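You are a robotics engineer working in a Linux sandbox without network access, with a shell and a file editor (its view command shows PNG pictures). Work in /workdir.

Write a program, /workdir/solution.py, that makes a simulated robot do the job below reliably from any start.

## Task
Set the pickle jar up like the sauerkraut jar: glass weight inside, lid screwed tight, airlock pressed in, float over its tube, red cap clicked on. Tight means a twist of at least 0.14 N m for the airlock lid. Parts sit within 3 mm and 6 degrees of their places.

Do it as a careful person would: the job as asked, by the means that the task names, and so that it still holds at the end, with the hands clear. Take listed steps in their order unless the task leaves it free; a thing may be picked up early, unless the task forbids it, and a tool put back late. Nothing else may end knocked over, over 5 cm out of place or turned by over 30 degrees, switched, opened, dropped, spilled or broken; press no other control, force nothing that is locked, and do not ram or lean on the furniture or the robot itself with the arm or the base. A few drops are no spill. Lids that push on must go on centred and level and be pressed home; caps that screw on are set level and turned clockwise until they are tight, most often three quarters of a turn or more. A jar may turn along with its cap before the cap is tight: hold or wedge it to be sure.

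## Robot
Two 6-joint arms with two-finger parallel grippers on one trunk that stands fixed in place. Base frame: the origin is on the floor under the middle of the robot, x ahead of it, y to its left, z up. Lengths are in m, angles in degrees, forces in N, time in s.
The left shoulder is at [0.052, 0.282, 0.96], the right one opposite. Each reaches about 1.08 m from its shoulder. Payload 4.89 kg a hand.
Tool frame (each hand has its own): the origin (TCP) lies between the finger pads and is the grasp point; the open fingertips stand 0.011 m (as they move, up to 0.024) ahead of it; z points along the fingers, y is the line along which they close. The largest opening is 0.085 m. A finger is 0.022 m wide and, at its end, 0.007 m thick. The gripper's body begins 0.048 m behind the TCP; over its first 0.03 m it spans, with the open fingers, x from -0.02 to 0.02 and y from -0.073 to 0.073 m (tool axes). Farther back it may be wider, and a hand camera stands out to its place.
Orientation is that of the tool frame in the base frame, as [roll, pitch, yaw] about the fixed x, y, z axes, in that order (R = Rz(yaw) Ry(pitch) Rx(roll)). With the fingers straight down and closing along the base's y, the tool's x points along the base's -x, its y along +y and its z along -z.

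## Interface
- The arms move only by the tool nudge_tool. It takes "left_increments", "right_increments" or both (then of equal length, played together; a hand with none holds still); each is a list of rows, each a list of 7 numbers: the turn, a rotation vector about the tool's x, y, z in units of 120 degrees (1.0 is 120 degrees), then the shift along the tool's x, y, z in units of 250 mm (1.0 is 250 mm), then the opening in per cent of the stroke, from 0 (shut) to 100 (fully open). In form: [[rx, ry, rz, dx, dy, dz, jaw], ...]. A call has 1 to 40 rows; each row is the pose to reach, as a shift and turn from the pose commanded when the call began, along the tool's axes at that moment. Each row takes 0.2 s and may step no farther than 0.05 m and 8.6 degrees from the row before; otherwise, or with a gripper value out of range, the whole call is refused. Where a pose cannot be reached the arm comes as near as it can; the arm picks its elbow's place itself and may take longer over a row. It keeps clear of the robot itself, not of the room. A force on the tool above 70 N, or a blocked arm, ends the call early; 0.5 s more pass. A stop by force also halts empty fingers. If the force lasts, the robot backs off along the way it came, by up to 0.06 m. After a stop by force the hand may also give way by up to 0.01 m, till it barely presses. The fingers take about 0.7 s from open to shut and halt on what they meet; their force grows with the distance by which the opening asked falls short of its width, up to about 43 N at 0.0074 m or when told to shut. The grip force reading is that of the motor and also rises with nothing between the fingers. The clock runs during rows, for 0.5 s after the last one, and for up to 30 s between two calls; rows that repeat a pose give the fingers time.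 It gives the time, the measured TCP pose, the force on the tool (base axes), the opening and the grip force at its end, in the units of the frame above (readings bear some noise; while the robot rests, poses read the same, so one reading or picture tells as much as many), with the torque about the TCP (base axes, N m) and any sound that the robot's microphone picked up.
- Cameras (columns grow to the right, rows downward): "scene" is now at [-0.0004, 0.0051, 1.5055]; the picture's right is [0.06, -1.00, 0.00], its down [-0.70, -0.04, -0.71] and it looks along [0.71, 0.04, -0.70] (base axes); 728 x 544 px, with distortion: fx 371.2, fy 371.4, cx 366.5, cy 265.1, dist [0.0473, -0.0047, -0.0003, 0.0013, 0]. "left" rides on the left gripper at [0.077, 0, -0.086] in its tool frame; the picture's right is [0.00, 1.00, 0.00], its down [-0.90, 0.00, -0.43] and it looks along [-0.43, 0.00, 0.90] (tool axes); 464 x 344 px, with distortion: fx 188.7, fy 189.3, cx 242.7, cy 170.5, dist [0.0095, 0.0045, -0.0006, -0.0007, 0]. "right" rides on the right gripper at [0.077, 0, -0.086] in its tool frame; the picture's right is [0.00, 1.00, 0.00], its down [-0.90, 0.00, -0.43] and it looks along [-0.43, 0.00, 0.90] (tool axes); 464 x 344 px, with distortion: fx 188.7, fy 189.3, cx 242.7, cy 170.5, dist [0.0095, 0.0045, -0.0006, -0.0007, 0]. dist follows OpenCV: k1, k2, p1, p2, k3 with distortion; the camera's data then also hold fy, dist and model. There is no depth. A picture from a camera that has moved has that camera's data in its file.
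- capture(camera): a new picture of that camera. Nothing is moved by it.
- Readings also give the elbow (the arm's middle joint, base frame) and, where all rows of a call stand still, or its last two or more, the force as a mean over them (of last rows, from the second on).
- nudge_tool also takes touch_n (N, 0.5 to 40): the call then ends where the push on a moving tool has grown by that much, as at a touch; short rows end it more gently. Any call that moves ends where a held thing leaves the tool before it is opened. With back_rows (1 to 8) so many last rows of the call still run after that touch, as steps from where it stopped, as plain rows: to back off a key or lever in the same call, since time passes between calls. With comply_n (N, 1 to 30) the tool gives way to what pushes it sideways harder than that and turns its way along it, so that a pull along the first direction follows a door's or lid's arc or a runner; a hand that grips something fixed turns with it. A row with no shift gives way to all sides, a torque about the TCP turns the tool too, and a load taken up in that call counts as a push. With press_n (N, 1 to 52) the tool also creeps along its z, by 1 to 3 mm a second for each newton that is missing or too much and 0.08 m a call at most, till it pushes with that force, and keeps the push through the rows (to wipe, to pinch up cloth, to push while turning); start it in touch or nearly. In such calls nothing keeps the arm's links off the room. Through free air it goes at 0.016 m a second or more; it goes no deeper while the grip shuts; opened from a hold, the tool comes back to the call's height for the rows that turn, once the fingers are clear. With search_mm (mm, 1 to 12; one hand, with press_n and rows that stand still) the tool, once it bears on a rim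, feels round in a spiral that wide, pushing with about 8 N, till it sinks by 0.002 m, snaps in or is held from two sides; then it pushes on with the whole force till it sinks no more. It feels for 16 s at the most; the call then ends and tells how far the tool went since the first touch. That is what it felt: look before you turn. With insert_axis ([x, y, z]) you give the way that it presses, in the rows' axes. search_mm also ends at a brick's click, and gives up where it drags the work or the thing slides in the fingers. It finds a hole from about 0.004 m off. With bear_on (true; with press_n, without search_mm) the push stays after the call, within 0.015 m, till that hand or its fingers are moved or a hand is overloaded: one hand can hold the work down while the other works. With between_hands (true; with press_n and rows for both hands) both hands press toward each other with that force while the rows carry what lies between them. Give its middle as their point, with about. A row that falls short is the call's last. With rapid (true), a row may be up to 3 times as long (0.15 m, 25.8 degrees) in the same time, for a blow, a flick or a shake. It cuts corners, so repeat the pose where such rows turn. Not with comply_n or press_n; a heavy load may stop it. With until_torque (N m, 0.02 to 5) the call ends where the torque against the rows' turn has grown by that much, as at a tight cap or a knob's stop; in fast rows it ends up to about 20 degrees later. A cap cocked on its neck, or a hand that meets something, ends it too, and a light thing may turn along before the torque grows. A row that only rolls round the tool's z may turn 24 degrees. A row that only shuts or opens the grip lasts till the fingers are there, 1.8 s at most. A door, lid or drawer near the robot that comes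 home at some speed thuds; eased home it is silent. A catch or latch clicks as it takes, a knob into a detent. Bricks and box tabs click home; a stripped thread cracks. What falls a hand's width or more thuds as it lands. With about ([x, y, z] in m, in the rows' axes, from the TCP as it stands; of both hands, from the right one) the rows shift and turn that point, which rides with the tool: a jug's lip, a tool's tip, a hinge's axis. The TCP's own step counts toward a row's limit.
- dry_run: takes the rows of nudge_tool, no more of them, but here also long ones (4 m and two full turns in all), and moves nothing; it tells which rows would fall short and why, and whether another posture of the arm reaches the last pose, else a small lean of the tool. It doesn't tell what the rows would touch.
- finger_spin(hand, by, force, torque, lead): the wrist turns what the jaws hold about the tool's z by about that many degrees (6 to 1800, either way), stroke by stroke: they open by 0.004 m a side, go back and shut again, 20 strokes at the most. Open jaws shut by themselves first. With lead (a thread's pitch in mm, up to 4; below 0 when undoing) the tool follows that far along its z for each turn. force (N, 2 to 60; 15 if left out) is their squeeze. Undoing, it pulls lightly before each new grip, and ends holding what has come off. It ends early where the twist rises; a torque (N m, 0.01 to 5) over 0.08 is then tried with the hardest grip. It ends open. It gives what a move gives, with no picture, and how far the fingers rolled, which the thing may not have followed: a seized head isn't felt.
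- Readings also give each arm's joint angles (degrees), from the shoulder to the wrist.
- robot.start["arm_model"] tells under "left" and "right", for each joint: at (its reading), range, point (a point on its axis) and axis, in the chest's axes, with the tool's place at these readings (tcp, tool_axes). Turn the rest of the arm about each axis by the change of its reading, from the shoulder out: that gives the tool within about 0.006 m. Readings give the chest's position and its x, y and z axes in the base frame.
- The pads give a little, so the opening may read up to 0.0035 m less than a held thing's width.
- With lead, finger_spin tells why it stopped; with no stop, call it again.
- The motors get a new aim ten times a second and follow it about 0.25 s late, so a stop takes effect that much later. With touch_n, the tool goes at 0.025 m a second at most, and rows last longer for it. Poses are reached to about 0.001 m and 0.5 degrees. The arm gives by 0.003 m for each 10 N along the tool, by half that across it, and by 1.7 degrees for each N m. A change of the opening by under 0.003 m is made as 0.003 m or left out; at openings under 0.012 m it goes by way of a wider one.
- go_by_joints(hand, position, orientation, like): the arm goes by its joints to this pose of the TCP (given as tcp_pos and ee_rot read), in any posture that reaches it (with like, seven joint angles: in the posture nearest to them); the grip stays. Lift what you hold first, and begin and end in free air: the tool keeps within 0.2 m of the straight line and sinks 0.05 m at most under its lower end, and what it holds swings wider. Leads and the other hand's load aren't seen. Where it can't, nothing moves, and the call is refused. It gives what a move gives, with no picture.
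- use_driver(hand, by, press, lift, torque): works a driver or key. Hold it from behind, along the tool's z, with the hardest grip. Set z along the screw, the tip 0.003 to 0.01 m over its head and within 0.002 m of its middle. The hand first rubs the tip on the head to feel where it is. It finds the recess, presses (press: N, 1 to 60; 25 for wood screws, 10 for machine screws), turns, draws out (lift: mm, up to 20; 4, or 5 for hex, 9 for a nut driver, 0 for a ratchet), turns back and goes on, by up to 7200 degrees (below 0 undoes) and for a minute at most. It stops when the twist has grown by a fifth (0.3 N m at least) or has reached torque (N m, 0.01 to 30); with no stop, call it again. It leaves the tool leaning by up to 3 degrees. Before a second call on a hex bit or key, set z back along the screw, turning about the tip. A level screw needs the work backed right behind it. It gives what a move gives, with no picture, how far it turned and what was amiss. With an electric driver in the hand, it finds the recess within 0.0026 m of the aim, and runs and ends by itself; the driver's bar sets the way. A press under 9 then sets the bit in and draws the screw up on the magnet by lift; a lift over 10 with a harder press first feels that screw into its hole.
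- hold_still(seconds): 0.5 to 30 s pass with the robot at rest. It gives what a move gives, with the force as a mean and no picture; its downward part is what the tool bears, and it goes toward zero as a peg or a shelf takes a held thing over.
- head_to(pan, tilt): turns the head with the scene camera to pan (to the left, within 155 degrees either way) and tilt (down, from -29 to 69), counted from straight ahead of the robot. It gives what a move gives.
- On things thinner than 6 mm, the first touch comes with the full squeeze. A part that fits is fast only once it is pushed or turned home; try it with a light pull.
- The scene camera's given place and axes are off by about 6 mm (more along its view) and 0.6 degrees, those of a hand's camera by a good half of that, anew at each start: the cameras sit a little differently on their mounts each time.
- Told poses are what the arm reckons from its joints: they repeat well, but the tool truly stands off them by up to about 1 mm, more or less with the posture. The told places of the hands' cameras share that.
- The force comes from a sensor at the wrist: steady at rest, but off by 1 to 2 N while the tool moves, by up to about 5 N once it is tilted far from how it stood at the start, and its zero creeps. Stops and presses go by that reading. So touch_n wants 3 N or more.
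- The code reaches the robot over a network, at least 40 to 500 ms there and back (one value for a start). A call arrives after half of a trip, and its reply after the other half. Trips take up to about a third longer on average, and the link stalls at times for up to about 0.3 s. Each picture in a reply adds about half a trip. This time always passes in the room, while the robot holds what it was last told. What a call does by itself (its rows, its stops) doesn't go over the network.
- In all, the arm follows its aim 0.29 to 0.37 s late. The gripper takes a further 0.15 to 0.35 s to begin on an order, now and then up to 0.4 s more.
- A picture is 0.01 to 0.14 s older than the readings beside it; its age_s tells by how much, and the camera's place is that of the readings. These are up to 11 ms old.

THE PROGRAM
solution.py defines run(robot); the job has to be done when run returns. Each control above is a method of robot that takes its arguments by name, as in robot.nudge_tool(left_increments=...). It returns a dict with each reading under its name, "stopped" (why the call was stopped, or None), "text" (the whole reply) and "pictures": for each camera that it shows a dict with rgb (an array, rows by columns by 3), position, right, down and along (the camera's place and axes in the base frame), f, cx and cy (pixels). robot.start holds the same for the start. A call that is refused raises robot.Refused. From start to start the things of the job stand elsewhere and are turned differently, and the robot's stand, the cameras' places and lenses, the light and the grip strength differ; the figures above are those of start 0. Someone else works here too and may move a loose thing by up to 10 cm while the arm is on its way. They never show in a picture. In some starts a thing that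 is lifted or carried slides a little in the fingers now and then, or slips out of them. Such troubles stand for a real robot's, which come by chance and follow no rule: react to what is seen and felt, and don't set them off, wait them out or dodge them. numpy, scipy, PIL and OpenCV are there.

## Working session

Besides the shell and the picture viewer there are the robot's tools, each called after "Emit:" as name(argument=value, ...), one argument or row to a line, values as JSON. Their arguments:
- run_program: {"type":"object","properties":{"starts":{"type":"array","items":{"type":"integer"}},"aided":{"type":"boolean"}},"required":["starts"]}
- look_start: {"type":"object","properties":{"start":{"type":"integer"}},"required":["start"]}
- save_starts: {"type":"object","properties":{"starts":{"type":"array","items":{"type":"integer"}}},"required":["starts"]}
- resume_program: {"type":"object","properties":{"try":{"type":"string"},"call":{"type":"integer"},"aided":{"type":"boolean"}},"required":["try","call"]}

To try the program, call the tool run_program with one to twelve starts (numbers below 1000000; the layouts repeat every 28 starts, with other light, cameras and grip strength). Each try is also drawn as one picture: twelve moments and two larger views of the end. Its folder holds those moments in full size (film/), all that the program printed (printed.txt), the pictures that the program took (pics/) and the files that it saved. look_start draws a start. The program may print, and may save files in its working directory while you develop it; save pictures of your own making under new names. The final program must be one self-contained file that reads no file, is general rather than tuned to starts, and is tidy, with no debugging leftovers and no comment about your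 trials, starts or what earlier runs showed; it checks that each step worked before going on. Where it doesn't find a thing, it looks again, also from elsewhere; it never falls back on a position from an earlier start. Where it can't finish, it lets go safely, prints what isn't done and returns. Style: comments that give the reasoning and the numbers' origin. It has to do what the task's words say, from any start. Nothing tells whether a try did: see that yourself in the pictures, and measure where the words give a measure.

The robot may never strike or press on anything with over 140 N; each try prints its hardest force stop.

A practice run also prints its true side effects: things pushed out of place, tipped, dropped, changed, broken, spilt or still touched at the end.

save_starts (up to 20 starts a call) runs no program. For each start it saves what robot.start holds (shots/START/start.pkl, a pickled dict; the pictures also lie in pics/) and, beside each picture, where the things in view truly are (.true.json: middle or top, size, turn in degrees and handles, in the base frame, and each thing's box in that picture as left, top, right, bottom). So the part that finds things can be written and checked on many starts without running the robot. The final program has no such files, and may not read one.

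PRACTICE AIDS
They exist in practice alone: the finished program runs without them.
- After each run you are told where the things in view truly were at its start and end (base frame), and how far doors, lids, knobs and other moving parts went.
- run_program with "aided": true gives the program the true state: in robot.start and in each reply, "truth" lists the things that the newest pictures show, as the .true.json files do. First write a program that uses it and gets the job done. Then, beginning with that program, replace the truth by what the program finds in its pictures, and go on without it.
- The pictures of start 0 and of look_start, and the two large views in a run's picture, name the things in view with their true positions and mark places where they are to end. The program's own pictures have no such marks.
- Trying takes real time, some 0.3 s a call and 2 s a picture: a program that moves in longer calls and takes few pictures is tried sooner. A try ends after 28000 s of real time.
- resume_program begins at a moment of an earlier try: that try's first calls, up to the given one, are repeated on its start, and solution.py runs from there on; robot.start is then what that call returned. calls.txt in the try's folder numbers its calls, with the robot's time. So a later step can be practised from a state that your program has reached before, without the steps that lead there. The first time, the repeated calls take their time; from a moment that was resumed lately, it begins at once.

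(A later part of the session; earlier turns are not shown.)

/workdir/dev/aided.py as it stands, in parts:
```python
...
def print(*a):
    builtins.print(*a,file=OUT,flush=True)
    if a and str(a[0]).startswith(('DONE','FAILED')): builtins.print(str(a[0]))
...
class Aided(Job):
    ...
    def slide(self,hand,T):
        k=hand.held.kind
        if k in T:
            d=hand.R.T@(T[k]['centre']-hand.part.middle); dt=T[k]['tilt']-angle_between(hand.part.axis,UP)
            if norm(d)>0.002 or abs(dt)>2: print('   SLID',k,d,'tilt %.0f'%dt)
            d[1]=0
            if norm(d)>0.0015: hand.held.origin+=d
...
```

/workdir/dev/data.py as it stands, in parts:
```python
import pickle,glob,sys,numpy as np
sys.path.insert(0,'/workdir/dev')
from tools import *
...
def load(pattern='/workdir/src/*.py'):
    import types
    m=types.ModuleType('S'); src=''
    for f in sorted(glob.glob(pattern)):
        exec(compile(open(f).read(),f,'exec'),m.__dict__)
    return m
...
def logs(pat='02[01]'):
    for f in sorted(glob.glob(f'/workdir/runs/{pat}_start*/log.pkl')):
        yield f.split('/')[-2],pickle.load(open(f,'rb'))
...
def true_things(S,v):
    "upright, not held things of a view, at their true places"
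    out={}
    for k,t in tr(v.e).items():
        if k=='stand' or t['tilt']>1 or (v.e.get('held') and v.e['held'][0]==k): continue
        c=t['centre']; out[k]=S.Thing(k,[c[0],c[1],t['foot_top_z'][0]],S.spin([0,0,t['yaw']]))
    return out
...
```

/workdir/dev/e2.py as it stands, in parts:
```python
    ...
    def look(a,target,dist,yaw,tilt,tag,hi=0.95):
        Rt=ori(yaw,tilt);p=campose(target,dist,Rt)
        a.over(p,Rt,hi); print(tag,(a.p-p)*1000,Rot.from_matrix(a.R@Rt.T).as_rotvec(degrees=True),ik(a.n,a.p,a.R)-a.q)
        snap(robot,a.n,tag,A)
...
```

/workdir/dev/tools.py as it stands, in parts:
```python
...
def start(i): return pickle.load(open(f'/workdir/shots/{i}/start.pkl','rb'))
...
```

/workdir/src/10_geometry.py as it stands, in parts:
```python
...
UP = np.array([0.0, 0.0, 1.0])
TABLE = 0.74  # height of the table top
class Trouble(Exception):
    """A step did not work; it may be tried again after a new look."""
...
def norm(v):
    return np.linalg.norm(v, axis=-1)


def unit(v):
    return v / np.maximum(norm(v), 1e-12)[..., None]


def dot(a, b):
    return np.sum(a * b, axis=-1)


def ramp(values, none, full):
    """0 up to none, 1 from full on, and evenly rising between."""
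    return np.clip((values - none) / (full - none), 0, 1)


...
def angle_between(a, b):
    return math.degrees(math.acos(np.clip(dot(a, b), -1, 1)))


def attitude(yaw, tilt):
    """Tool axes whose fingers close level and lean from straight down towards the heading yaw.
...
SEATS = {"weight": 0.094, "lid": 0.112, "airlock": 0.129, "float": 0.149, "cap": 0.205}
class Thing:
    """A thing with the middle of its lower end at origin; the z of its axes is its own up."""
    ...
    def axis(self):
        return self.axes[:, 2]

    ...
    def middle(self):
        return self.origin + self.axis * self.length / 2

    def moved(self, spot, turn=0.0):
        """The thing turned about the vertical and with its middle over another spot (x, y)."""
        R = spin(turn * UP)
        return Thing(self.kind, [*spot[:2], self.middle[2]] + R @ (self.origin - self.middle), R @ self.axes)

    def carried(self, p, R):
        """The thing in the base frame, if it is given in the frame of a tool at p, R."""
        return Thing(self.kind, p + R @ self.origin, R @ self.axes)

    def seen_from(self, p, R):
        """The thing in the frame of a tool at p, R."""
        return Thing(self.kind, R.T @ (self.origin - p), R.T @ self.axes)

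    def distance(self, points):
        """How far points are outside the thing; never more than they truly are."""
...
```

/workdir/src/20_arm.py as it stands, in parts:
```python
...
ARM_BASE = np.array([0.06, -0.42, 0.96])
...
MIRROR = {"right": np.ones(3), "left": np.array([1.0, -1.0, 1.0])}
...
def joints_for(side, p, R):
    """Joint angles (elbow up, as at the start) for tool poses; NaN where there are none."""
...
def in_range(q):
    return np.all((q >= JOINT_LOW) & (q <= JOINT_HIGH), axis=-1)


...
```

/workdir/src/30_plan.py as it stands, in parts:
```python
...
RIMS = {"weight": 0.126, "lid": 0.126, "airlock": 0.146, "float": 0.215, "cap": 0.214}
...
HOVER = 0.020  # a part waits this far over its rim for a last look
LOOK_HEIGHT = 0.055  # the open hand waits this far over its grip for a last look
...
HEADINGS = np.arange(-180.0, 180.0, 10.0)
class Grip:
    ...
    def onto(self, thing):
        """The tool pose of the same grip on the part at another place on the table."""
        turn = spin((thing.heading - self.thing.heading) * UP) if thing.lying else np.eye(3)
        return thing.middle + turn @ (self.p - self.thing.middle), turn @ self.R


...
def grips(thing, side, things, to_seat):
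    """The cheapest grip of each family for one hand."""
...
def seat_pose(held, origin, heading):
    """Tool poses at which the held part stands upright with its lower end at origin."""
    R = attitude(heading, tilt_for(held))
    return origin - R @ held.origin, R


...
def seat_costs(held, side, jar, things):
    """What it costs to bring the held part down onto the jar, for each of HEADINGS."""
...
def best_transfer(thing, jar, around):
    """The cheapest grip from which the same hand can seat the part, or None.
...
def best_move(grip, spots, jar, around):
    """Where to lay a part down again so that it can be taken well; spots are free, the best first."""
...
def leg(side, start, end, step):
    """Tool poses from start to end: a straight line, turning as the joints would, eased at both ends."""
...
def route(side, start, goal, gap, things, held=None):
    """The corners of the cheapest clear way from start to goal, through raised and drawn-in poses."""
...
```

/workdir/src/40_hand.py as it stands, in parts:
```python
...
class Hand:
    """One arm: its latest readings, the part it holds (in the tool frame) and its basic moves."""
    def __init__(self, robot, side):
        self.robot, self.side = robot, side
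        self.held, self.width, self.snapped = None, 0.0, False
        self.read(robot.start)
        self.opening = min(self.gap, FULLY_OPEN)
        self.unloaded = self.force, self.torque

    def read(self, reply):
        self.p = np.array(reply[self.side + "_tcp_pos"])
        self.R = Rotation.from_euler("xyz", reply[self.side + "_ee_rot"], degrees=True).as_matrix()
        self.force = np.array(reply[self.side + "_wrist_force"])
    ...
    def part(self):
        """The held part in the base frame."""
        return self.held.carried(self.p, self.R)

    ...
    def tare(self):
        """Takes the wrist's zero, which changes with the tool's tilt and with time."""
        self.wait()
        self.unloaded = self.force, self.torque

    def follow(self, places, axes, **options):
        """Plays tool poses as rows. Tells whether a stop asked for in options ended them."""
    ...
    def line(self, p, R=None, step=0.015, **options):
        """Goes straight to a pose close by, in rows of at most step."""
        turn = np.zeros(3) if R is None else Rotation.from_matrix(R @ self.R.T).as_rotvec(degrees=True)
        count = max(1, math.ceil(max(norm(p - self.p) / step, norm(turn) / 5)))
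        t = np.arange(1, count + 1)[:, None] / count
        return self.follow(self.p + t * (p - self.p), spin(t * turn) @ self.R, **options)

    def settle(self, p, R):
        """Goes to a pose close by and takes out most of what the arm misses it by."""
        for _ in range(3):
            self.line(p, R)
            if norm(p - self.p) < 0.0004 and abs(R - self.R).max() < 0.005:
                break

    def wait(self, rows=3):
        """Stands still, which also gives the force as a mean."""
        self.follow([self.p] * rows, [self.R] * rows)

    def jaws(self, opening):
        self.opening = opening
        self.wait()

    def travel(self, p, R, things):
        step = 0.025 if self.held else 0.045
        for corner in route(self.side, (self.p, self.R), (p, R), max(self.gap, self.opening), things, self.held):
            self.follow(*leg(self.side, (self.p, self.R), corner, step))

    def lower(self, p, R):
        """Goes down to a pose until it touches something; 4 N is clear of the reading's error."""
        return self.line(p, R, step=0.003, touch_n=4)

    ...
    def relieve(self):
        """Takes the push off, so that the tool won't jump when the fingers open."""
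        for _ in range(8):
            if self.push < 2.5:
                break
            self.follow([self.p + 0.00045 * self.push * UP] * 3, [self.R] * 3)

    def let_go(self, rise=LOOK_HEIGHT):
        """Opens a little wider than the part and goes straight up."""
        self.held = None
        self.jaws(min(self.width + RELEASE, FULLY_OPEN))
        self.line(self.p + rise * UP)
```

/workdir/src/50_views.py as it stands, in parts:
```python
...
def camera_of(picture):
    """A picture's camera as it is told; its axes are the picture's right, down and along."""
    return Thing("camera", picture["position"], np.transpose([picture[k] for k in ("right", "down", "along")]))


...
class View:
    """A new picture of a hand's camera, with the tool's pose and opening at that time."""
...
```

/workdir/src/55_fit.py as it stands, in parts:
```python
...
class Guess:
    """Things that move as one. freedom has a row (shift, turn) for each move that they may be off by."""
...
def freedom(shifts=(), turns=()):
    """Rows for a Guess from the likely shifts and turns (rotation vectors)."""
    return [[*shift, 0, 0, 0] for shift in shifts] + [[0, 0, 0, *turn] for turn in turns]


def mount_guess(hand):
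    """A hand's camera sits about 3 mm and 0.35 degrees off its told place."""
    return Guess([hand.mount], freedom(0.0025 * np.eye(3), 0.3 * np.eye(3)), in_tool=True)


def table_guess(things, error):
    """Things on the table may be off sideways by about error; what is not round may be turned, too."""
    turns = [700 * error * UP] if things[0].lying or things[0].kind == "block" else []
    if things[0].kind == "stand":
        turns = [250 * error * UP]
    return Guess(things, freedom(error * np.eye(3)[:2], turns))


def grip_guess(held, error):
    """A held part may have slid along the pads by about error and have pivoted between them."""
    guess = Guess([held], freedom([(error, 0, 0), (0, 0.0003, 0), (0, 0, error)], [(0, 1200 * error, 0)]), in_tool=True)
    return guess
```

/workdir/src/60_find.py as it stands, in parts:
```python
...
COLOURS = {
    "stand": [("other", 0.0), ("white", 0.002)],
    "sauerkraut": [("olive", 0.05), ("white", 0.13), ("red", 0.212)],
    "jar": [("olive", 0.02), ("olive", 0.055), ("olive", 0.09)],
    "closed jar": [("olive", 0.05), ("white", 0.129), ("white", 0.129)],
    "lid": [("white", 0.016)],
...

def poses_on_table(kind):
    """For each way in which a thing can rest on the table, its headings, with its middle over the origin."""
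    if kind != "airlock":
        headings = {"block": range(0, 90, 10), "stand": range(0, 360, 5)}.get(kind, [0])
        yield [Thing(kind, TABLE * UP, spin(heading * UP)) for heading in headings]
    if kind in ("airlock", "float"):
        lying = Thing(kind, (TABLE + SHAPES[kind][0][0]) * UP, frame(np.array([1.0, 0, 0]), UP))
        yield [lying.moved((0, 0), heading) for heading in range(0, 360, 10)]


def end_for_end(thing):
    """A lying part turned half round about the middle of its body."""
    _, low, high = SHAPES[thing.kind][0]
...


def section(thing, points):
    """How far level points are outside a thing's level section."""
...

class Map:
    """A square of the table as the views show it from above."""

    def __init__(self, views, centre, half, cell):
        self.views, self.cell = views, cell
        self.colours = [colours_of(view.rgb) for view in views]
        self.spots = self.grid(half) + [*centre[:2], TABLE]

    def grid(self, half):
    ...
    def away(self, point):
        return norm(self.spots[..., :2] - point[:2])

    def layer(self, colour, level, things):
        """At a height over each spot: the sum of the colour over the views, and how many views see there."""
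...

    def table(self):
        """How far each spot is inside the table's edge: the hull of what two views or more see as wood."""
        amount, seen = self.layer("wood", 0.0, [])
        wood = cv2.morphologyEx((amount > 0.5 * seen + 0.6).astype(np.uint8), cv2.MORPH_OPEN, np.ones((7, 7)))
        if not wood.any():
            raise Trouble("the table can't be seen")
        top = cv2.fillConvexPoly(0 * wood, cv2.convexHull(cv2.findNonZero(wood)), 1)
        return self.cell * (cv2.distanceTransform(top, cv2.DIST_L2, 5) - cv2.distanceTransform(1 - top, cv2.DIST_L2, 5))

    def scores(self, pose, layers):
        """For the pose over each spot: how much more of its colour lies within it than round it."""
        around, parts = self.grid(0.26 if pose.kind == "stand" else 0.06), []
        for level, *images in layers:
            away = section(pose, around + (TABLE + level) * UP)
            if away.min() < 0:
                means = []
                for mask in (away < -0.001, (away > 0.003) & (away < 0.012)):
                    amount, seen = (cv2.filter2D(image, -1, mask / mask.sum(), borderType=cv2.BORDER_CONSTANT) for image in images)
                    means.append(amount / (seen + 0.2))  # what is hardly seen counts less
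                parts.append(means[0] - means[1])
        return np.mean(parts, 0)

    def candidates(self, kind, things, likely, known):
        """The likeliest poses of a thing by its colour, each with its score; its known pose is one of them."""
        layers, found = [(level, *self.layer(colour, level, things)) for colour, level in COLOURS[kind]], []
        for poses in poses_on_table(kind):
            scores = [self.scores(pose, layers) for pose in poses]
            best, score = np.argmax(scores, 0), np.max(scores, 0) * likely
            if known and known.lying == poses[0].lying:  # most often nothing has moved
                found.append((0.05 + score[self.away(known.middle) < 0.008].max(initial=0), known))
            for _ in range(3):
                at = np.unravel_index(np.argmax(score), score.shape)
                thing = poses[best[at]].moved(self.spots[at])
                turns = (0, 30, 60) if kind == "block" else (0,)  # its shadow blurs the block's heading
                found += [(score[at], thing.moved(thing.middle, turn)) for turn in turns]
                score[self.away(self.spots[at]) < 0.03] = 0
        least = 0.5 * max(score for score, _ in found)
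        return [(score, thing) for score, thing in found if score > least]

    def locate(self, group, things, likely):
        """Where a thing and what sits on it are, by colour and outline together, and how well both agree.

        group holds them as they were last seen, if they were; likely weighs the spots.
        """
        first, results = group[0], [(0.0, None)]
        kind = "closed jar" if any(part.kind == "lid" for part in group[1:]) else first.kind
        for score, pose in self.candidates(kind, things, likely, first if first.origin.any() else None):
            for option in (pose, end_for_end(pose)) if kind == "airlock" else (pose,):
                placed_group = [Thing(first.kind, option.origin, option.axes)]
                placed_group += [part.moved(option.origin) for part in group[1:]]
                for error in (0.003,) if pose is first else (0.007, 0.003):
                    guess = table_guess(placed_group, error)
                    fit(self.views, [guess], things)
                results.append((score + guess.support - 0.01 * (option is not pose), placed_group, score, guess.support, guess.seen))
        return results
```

View /workdir/v/a.png

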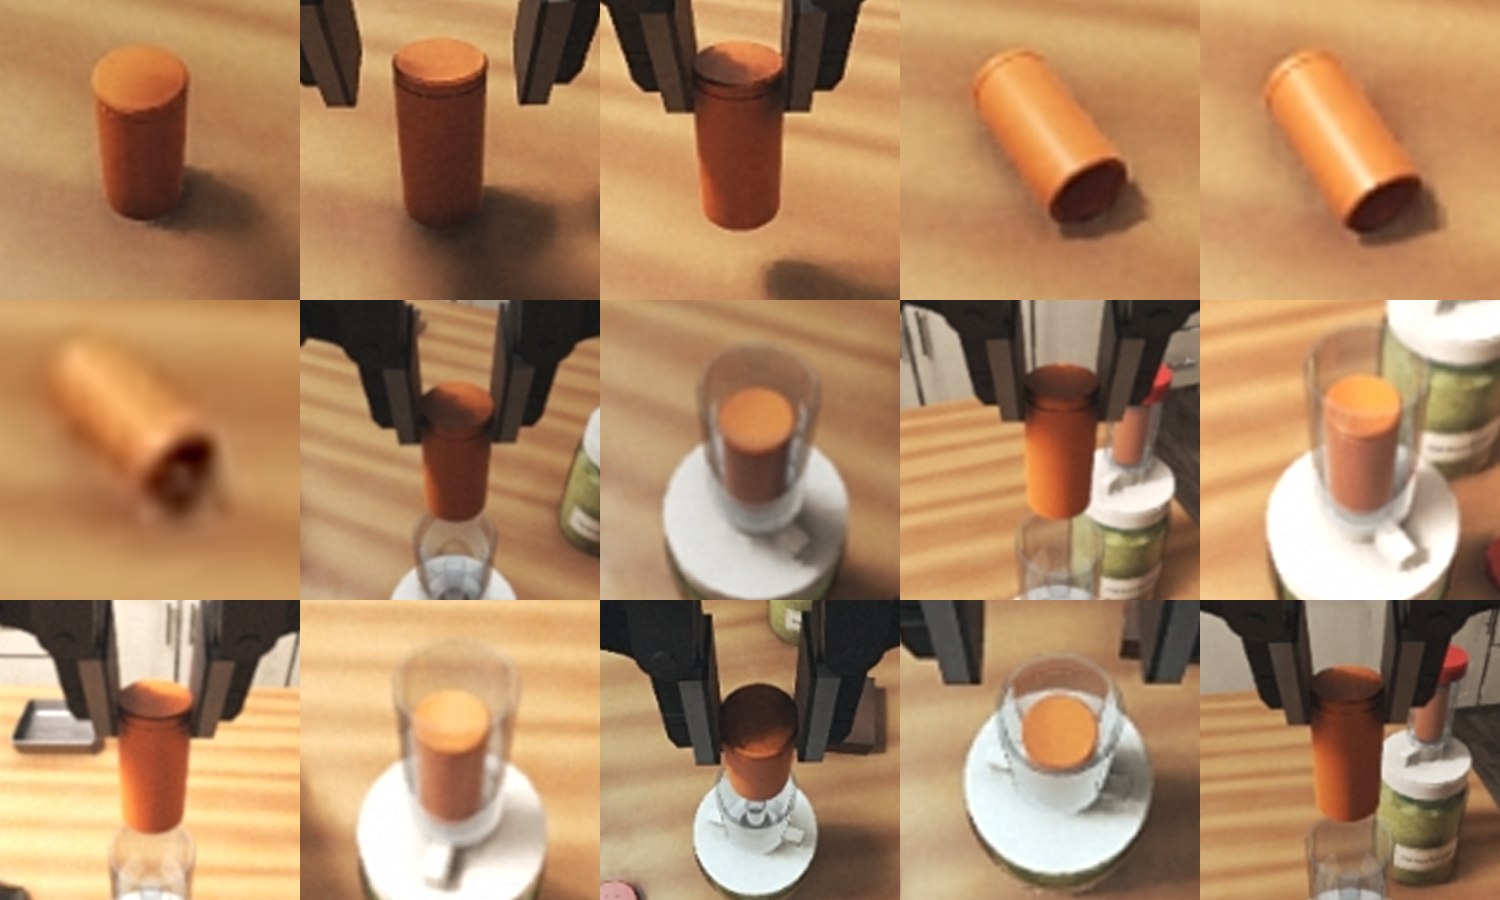

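```bash
cd /workdir && python3 - <<'EOF'
s=open('src/60_find.py').read()
old=s[s.index('    def candidates('):]
new='''    def candidates(self, kind, things, likely, known):
        """The likeliest poses of a thing by its colour, each with its score; its known pose is one of them."""
        layers, found = [(level, *self.layer(colour, level, things)) for colour, level in COLOURS[kind]], []
        for poses in poses_on_table(kind):
            scores = [self.scores(pose, layers) for pose in poses]
            best, score = np.argmax(scores, 0), np.max(scores, 0) * likely
            if known and known.lying == poses[0].lying:
                found.append((score[self.away(known.middle) < 0.008].max(initial=0), known))
            for _ in range(3):
                at = np.unravel_index(np.argmax(score), score.shape)
                thing = poses[best[at]].moved(self.spots[at])
                turns = (0, 30, 60) if kind == "block" else (0,)  # its shadow blurs the block's heading
                found += [(score[at], thing.moved(thing.middle, turn)) for turn in turns]
                score[self.away(self.spots[at]) < 0.03] = 0
        least = max(0.1, 0.5 * max(score for score, _ in found))
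        return [(score, thing) for score, thing in found if score > least]

    def locate(self, kind, last, things, likely):
        """A thing and what sits on it, where colour and outline agree best with the views; [] if nowhere.

        last lists them as they were last seen, if they were; likely weighs the map's spots. Colour
        score and edge support add up to over 0.9 for opaque things and to about 0.6 at the least
        for those of glass, and stay well under that at wrong places.
        """
        known, best, most = last[0] if last else None, [], 0.0
        shape = "closed jar" if any(part.kind == "lid" for part in last[1:]) else kind
        for score, pose in self.candidates(shape, things, likely, known):
            for option in (pose, end_for_end(pose)) if pose.lying else (pose,):
                group = [Thing(kind, option.origin, option.axes)] + [part.moved(option.origin) for part in last[1:]]
                for error in (0.003,) if pose is known else (0.007, 0.003):
                    guess = table_guess(group, error)
                    fit(self.views, [guess], things)
                merit = score + guess.support
                if merit < (0.5 if kind in ("jar", "airlock", "sauerkraut") else 0.75):
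                    continue
                if known and norm(group[0].middle - known.middle) < 0.03:  # most often nothing has moved
                    merit += 0.12 + 0.015 * dot(group[0].axis, known.axis) + 0.02 * (pose is known)
                if merit > most:
                    best, most = group, merit
                    self.merit = score, guess.support
        return best
'''
s=s.replace(old,new)
old=s[s.index('    def table(self):'):s.index('    def scores(')]
new='''    def table(self):
        """The corners of the table top: the hull of what two views or more see as wood."""
        amount, seen = self.layer("wood", 0.0, [])
        wood = cv2.morphologyEx((amount > 0.5 * seen + 0.6).astype(np.uint8), cv2.MORPH_OPEN, np.ones((7, 7)))
        if not wood.any():
            raise Trouble("the table can't be seen")
        corners = self.spots[wood > 0][:, :2].astype(np.float32)
        return cv2.convexHull(corners)[:, 0]

'''
s=s.replace(old,new)
s=s.replace('''class Map:''','''def within(corners, spots):
    """How far spots are inside a convex polygon whose corners run counterclockwise."""
    inward = unit(np.roll(corners, -1, 0) - corners)[:, ::-1] * [-1, 1]
    return np.min(spots[..., :2] @ inward.T - dot(corners, inward), axis=-1)


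class Map:''')
open('src/60_find.py','w').write(s)

s=open('src/40_hand.py').read()
s=s.replace('''        self.unloaded = self.force, self.torque

    def read(''','''        self.unloaded = self.force, self.torque
        self.told_mount, self.mount = (camera_of(robot.start["pictures"][side]).seen_from(self.p, self.R) for _ in range(2))
        self.calibration = mount_guess(self)

    def read(''')
s=s.replace('''    def jaws(self, opening):''','''    def look(self):
        self.wait()
        return View(self, self.robot.capture(camera=self.side)["pictures"][self.side])

    def jaws(self, opening):''')
old=s[s.index('    def travel('):s.index('    def lower(')]
new='''    def travel(self, p, R, things):
        """Goes a long way round things, more slowly with a part in the fingers."""
        if not self.held and abs(self.gap - self.opening) > 0.003:
            self.wait()  # for the fingers
        for corner in route(self.side, (self.p, self.R), (p, R), self.gap, things, self.held):
            self.follow(*leg(self.side, (self.p, self.R), corner, 0.025 if self.held else 0.045))

'''
s=s.replace(old,new)
open('src/40_hand.py','w').write(s)
EOF
cat > src/65_table.py <<'EOF'
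# ---------------------------------------------------------------- keeping track of the table

PARK = np.array([0.42, -0.42, 1.12])  # of the right hand: out of the other's way
# Where the right hand looks from in a survey: x, y, yaw, tilt and opening. Between them, these
# views and their mirror images see behind the jars and the stand; the different openings show
# the fingers at different places, which ties the camera's mount down.
SURVEY = [(0.54, -0.17, 0, 12, 0.085), (0.72, -0.20, 0, 26, 0.03), (0.84, -0.16, 70, 10, 0.06)]
SURVEY_MIDDLE = 0.08  # the y of the mirror between them
SURVEY_HEIGHT = 1.11  # 0.1 m over the tallest thing, the leaflet's stand


class Table:
    """What stands where, and the looks that keep this up to date."""

    def __init__(self, robot):
        self.hands = {side: Hand(robot, side) for side in MIRROR}
        self.things = {}
        self.seated = []  # the parts that are in their places
        self.corners = None
        self.surveys = 0

    def around(self, *but):
        """For each hand, the things in its way."""
        things = [thing for kind, thing in self.things.items() if kind not in but]
        return {side: things + [Thing("idle hand", PARK * MIRROR[other])]
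                for side, other in (("left", "right"), ("right", "left"))}

    def group(self, kind):
        """A thing as last seen with all that sits on it, but for the weight, which is hidden in the jar."""
        kinds = [kind] + [part for part in self.seated if kind == "jar" and part != "weight"]
        return [self.things[part] for part in kinds if part in self.things]

    def park(self, hand):
        if norm(hand.p - PARK * MIRROR[hand.side]) > 0.01:
            hand.travel(PARK * MIRROR[hand.side], attitude(0, 0), list(self.things.values()))

    def turn_to(self, side):
        """One hand works at a time; the other is parked."""
        self.park(self.hands["left" if side == "right" else "right"])
        return self.hands[side]

    def likely(self, chart, kind):
        """How likely a thing is to be at each spot: on the table, and the parts within reach and near the jar."""
        weights = ramp(within(self.corners, chart.spots), -0.05, -0.02)
        if kind in SEATS:
            reach = np.min([chart.away(ARM_BASE * mirror) for mirror in MIRROR.values()], axis=0)
            weights = weights * ramp(reach, 1.2, 1.0)
            if "jar" in self.things:
                weights = weights * ramp(chart.away(self.things["jar"].origin), 0.7, 0.35)
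        return weights

    def survey(self):
        """Looks over the table with both hands and finds everything; what is missed is sought from other places."""
        views = []
        for _ in range(2):
            shift = np.array([(0.0, 0.0), (-0.06, 0.07), (-0.03, -0.07)][self.surveys % 3])
            self.surveys += 1
            for side, mirror in MIRROR.items():
                hand = self.turn_to(side)
                for x, y, yaw, tilt, hand.opening in SURVEY:
                    p = np.array([x + shift[0], y + shift[1], SURVEY_HEIGHT]) * mirror + [0, SURVEY_MIDDLE, 0]
                    hand.travel(p, attitude(mirror[1] * yaw, tilt), self.around()[side])
                    views.append(hand.look())
            if self.find_all(views):
                return

    def find_all(self, views):
        """Finds the things from the large to the small, as those hide these. Tells whether all were there."""
        mounts = [hand.calibration for hand in self.hands.values()]
        fit(views, mounts)
        chart = Map(views, (0.8, 0.2), 0.6, 0.004)  # all that the arms reach
        self.corners = chart.table()
        groups, kinds = [], [kind for kind in FINDING_ORDER if kind not in self.seated]
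        for kind in kinds:
            found = chart.locate(kind, self.group(kind), sum(groups, []), self.likely(chart, kind))
            self.note("survey", kind, found and chart.merit)
            if found:
                groups.append(found)
                self.things.update({thing.kind: thing for thing in found})
            elif kind in SEATS:
                self.things.pop(kind, None)
        # Things seen from several sides tell the rest about how the cameras sit.
        fit(views, mounts + [table_guess(group, 0.002) for group in groups])
        return len(groups) == len(kinds)

    def look_at(self, hand, kind):
        """Finds a thing anew from where the hand is or, failing that, from well over its last place."""
        if not self.find_again(hand.look(), kind):
            spot, base = self.things[kind].middle, ARM_BASE * MIRROR[hand.side]
            outward = unit((spot - base) * [1, 1, 0])
            R = attitude(math.degrees(math.atan2(outward[1], outward[0])), 12)
            places = [np.append((spot - back * outward)[:2], SURVEY_HEIGHT - 0.05) for back in (0.06, 0.12, 0.18, 0.24)]
            hand.travel(next((p for p in places if in_range(joints_for(hand.side, p, R))), places[-1]), R, self.around()[hand.side])
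            if not self.find_again(hand.look(), kind):
                raise Trouble(f"the {kind} is not where it was")
        return self.things[kind]

    def find_again(self, view, kind):
        """Seeks a thing within 0.14 m of its last place: someone may have moved it by 0.1 m."""
        last, hand = self.group(kind), view.hand
        others = [thing for thing in self.things.values() if thing not in last]
        if hand.held:
            self.check_grip(view)
            others.append(hand.part)
        chart = Map([view], last[0].middle, 0.14, 0.002)
        found = chart.locate(kind, last, others, self.likely(chart, kind))
        self.things.update({thing.kind: thing for thing in found})
        self.note("look", kind, found and chart.merit)
        return bool(found)

    def check_grip(self, view):
        """Corrects the held part's place in the fingers, by much only where the picture clearly shows a slide."""
        held = view.hand.held
        stayed, slid = (grip_guess(Thing(held.kind, held.origin, held.axes), error) for error in (0.0004, 0.003))
        for guess in (stayed, slid):
            fit([view], [guess])
        if slid.support > stayed.support + 0.1:
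            view.hand.held = slid.things[0]
        elif held.kind != "airlock":  # too clear to be placed better than by where it was taken
            view.hand.held = stayed.things[0]
        self.note("grip", held.kind, stayed.support, slid.support, slid.amounts)

    def free_spots(self, thing):
        """Up to four spots to lay a part down: with room round them, close by and well within reach."""
        steps = np.arange(-0.3, 0.31, 0.02)
        spots = self.things["jar"].origin + np.stack(np.meshgrid(steps, steps, [0.017]), -1).reshape(-1, 3)
        spots = spots[within(self.corners, spots) > 0.08]
        clear = np.min([other.distance(spots) for other in self.things.values() if other.kind != thing.kind], axis=0)
        rank = -3 * np.minimum(clear, 0.11) + 0.5 * norm(spots - thing.middle) + 3 * np.maximum(spots[:, 0] - 0.8, 0)
        chosen = []
        for i in np.argsort(rank):
            if clear[i] > 0.06 and all(norm(spots[i] - spot) > 0.08 for spot in chosen):
                chosen.append(spots[i])
        return chosen[:4]

    def note(self, *a):
        pass


EOF
python3 - <<'EOF'
s=open('/workdir/src/60_find.py').read()
s=s.replace('''def poses_on_table(''','''FINDING_ORDER = [kind for kind in COLOURS if kind != "closed jar"]


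def poses_on_table(''').replace('}\n\n\nFINDING','}\nFINDING')
open('/workdir/src/60_find.py','w').write(s)
EOF
cat > src/70_job.py <<'EOF'
# ---------------------------------------------------------------- the job

DEAR = 2.6  # a transfer that costs more is too cramped; the part is laid down elsewhere first


def probes(spacing):
    """Level offsets on a hexagonal net, from the middle outward."""
    net = [spacing * np.array([i + j / 2, j * math.sqrt(3) / 2, 0]) for i in range(-3, 4) for j in range(-3, 4)
           if abs(i + j) <= 3]
    return sorted(net, key=lambda d: (round(norm(d) / spacing, 1), math.atan2(d[1], d[0])))


class Job(Table):
    """The steps of the work. Each may be called again after a Trouble, and goes on from where things are."""

    # ---- taking and laying down

    def take(self, kind, choose):
        """Picks a part up with the grip that choose() gives; None if it gives none."""
        for _ in range(5):
            grip = choose()
            if grip is None:
                return None
            hand = self.turn_to(grip.side)
            hand.opening = grip.opening
            hand.travel(grip.p + LOOK_HEIGHT * UP, grip.R, self.around()[grip.side])
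            seen = self.look_at(hand, kind)
            if norm(seen.origin - grip.thing.origin) > 0.005 or angle_between(seen.axis, grip.thing.axis) > 6:
                continue
            p, R = grip.onto(seen)
            if norm(hand.p - p - LOOK_HEIGHT * UP) < 0.02 and self.close_on(hand, seen, p, R, grip.width):
                del self.things[kind]
                hand.line(hand.p + 0.03 * UP, step=0.008)
                return hand
        raise Trouble(f"the {kind} can't be caught")

    def close_on(self, hand, part, p, R, width):
        """Goes down from over a part and grips it. Comes back up empty if it isn't there."""
        above, opening = np.append(p[:2], hand.p[2]), hand.opening
        hand.settle(above - 0.005 * UP, R)
        if not hand.lower(p + 0.002 * UP, R):
            hand.settle(p, R)
            hand.jaws(0)
            if abs(hand.gap - width) < 0.003:
                hand.held, hand.width, hand.source = part.seen_from(hand.p, hand.R), hand.gap, (hand.p, hand.R)
                hand.held.origin[1] -= hand.held.middle[1]  # the fingers centre it between them
                return True
            hand.jaws(opening)
        self.note("missed", part.kind, hand.p - p)
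        hand.line(above, R)
        return False

    def lay_down(self, hand, p, R):
        """Sets the held part on the table at a tool pose."""
        kind = hand.held.kind
        hand.travel(p + 0.03 * UP, R, self.around()[hand.side])
        if not hand.lower(p - 0.012 * UP, R):
            raise Trouble(f"the {kind} did not meet the table")
        self.things[kind] = resting(hand.part)
        hand.let_go()

    def fetch(self, kind):
        """Takes a part so that it can be seated, after laying it down elsewhere if need be."""
        def to_seat():
            grip = best_transfer(self.things[kind], self.things["jar"], self.around(kind))
            return grip if grip and (grip.cost < DEAR or moves) else None

        if kind not in self.things or "jar" not in self.things:
            raise Trouble(f"the {kind if 'jar' in self.things else 'jar'} can't be found")
        for moves in range(3):
            hand = self.take(kind, to_seat)
            if hand:
                return hand
            self.move(kind)
        raise Trouble(f"the {kind} can't be taken so that it reaches the jar")

    def move(self, kind):
        """Lays a part down at a free spot, turned so that it can be taken well."""
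        chosen = []

        def to_move():
            thing, around = self.things[kind], self.around(kind)
            options = [grip for side in MIRROR for grip in grips(thing, side, around[side], False)]
            for grip in sorted(options, key=lambda option: option.cost)[:3]:
                there = best_move(grip, self.free_spots(thing), self.things["jar"], around)[0]
                if there:
                    chosen[:] = grip.onto(there)
                    return grip
            raise Trouble(f"there is no way to get at the {kind}")

        hand = self.take(kind, to_move)
        self.lay_down(hand, *chosen)
        self.look_at(hand, kind)

    def free_hands(self):
        """Puts back what a hand still carries, lets go of what rests already, and parks the hands."""
        for hand in self.hands.values():
            if hand.holds and hand.held.kind not in self.things:
                hand.line(hand.p + 0.02 * UP)
                self.lay_down(hand, *hand.source)
            elif hand.holds:
                hand.relieve()
                hand.let_go()
            hand.held = None
            self.park(hand)

    # ---- seating

    def bring(self, hand):
        """Brings the held part over the jar. Gives the tool's pose for each height of the part."""
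        kind = hand.held.kind
        for _ in range(5):
            around = self.around()[hand.side]
            costs = seat_costs(hand.held, hand.side, self.things["jar"], around)
            if np.isinf(costs.min()):
                raise Trouble(f"the {kind} can't reach the jar as it is held")
            heading = HEADINGS[np.argmin(costs)]

            def pose(level, offset=0.0):
                return seat_pose(hand.held, self.things["jar"].origin + level * UP + offset, heading)

            hand.travel(*pose(RIMS[kind] + HOVER), around)
            self.look_at(hand, "jar")
            p, R = pose(RIMS[kind] + HOVER)
            if norm(p - hand.p) < 0.006 and angle_between(R[:, 2], hand.R[:, 2]) < 3:
                hand.settle(p, R)
                hand.tare()
                return pose
        raise Trouble(f"the {kind} won't line up with the jar")

    def sink(self, hand, spacing):
        """Lowers the held part into its seat; where it lands on the rim, it tries close by.

        Lifting between the tries, rather than rubbing, keeps the jar from being dragged along.
        """
        kind = hand.held.kind
        pose = self.bring(hand)
        for offset in probes(spacing):
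            touched = hand.lower(*pose(SEATS[kind] - 0.006, offset))
            level = hand.part.origin[2] - TABLE
            self.note("probe", kind, offset, level)
            if level < RIMS[kind] - 0.004:
                if not touched or level > SEATS[kind] + 0.009:
                    raise Trouble(f"the {kind} does not rest in its seat")
                return self.seat(kind, hand.part.origin)
            hand.line(hand.p + 0.004 * UP)
        raise Trouble(f"the {kind} finds no way in")

    def seat(self, kind, axis):
        """Notes that a part is on the jar, and that the jar stands on the vertical through a point."""
        if kind not in self.seated:
            self.seated.append(kind)
        self.things[kind] = Thing(kind, (TABLE + SEATS[kind]) * UP)
        for thing in self.group("jar"):
            thing.origin[:2] = axis[:2]
        self.things.pop("weight" if kind == "weight" else None, None)

    def put_weight(self):
        hand = self.fetch("weight")
        self.sink(hand, 0.003)
        hand.let_go()
EOF
echo
```

```text
(no output)
```

```bash
cd /workdir && cat > dev/t_sits.py <<'EOF'
import sys,time; sys.path.insert(0,'/workdir/dev')
from data import *
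S=load('/workdir/src/[1-6]*.py'); res={}
for name,L in logs():
    V,H=views(S,L)
    for h in H.values():
        E=[v for v in V if v.hand is h and not v.e['held']]
        if len(E)>1: S.fit(E[:4],[S.mount_guess(h)])
    for v in V:
        T=true_things(S,v)
        if 'jar' not in T: continue
        on=[k for k in S.SEATS if k in T and T[k].origin[2]>0.8]
        if v.tag=='end': ks=['cap']
        elif v.tag=='at float' and 'float' in on: ks=['float','cap']
        elif v.tag.startswith('high'): ks={'weight':['weight','lid'],'lid':['weight','lid'],'airlock':['lid','airlock'],'float':['airlock','float'],'cap':['float','cap']}[v.tag.split()[1]]
        elif v.tag=='at lid' and 'lid' in on: ks=['airlock']
        else: continue
        for k in ks:
            part=S.Thing(k,T['jar'].origin+S.SEATS[k]*S.UP); g=S.Guess([part],S.freedom([(0.001,0,0),(0,0.001,0),(0,0,0.002)]))
            held=[S.Thing(*v.e['held']).carried(v.p,v.R)] if v.e['held'] else []
            S.fit([v],[g],held)
            col,lev=S.COLOURS[k][-1]; M=S.Map([v],part.origin,0.04,0.002); a,s=M.layer(col,S.SEATS[k]+lev,held); disc=S.section(part,M.spots+(S.SEATS[k]+lev)*S.UP)<-0.002
            there=k in on or list(S.SEATS).index(k)<max([list(S.SEATS).index(q) for q in on],default=-1)
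            if g.seen>30: res.setdefault((k,there),[]).append([g.support,a[disc].sum()/(s[disc].sum()+1),g.amounts[2]*2])
for k,r in sorted(res.items()):
    r=np.array(r); print(k,len(r),'support',np.percentile(r[:,0],[0,50,100]).round(2),'colour',np.percentile(r[:,1],[0,50,100]).round(2),'dz',np.percentile(r[:,2],[0,50,100]).round(1))
EOF
python3 dev/t_sits.py
```

```text
('airlock', False) 116 support [0.1  0.17 0.37] colour [0.   0.   0.79] dz [-5.8  1.3  5.3]
('airlock', True) 13 support [0.3 0.4 0.5] colour [0.87 0.96 0.99] dz [-2.1 -1.5 -0.3]
('cap', False) 26 support [0.15 0.26 0.37] colour [0. 0. 0.] dz [-4.9  0.8  4.1]
('cap', True) 13 support [0.74 0.81 0.86] colour [0.96 1.   1.  ] dz [-1.8 -0.1  1. ]
('float', False) 12 support [0.31 0.37 0.45] colour [0. 0. 0.] dz [-2.3  0.2  1.1]
('float', True) 26 support [0.61 0.69 0.82] colour [0.   0.33 0.84] dz [-0.7  0.2  1.7]
('lid', False) 34 support [0.16 0.28 0.55] colour [0.   0.   0.12] dz [-4.1  0.5  2.4]
('lid', True) 18 support [0.5  0.7  0.79] colour [0.45 0.82 1.  ] dz [-1.6  0.4  3.1]
('weight', False) 17 support [0.17 0.22 0.32] colour [0.06 0.19 0.42] dz [-3.2 -1.1  5.5]
('weight', True) 17 support [0.51 0.57 0.68] colour [0.38 0.93 0.97] dz [-3.2 -1.7 -0.2]
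```

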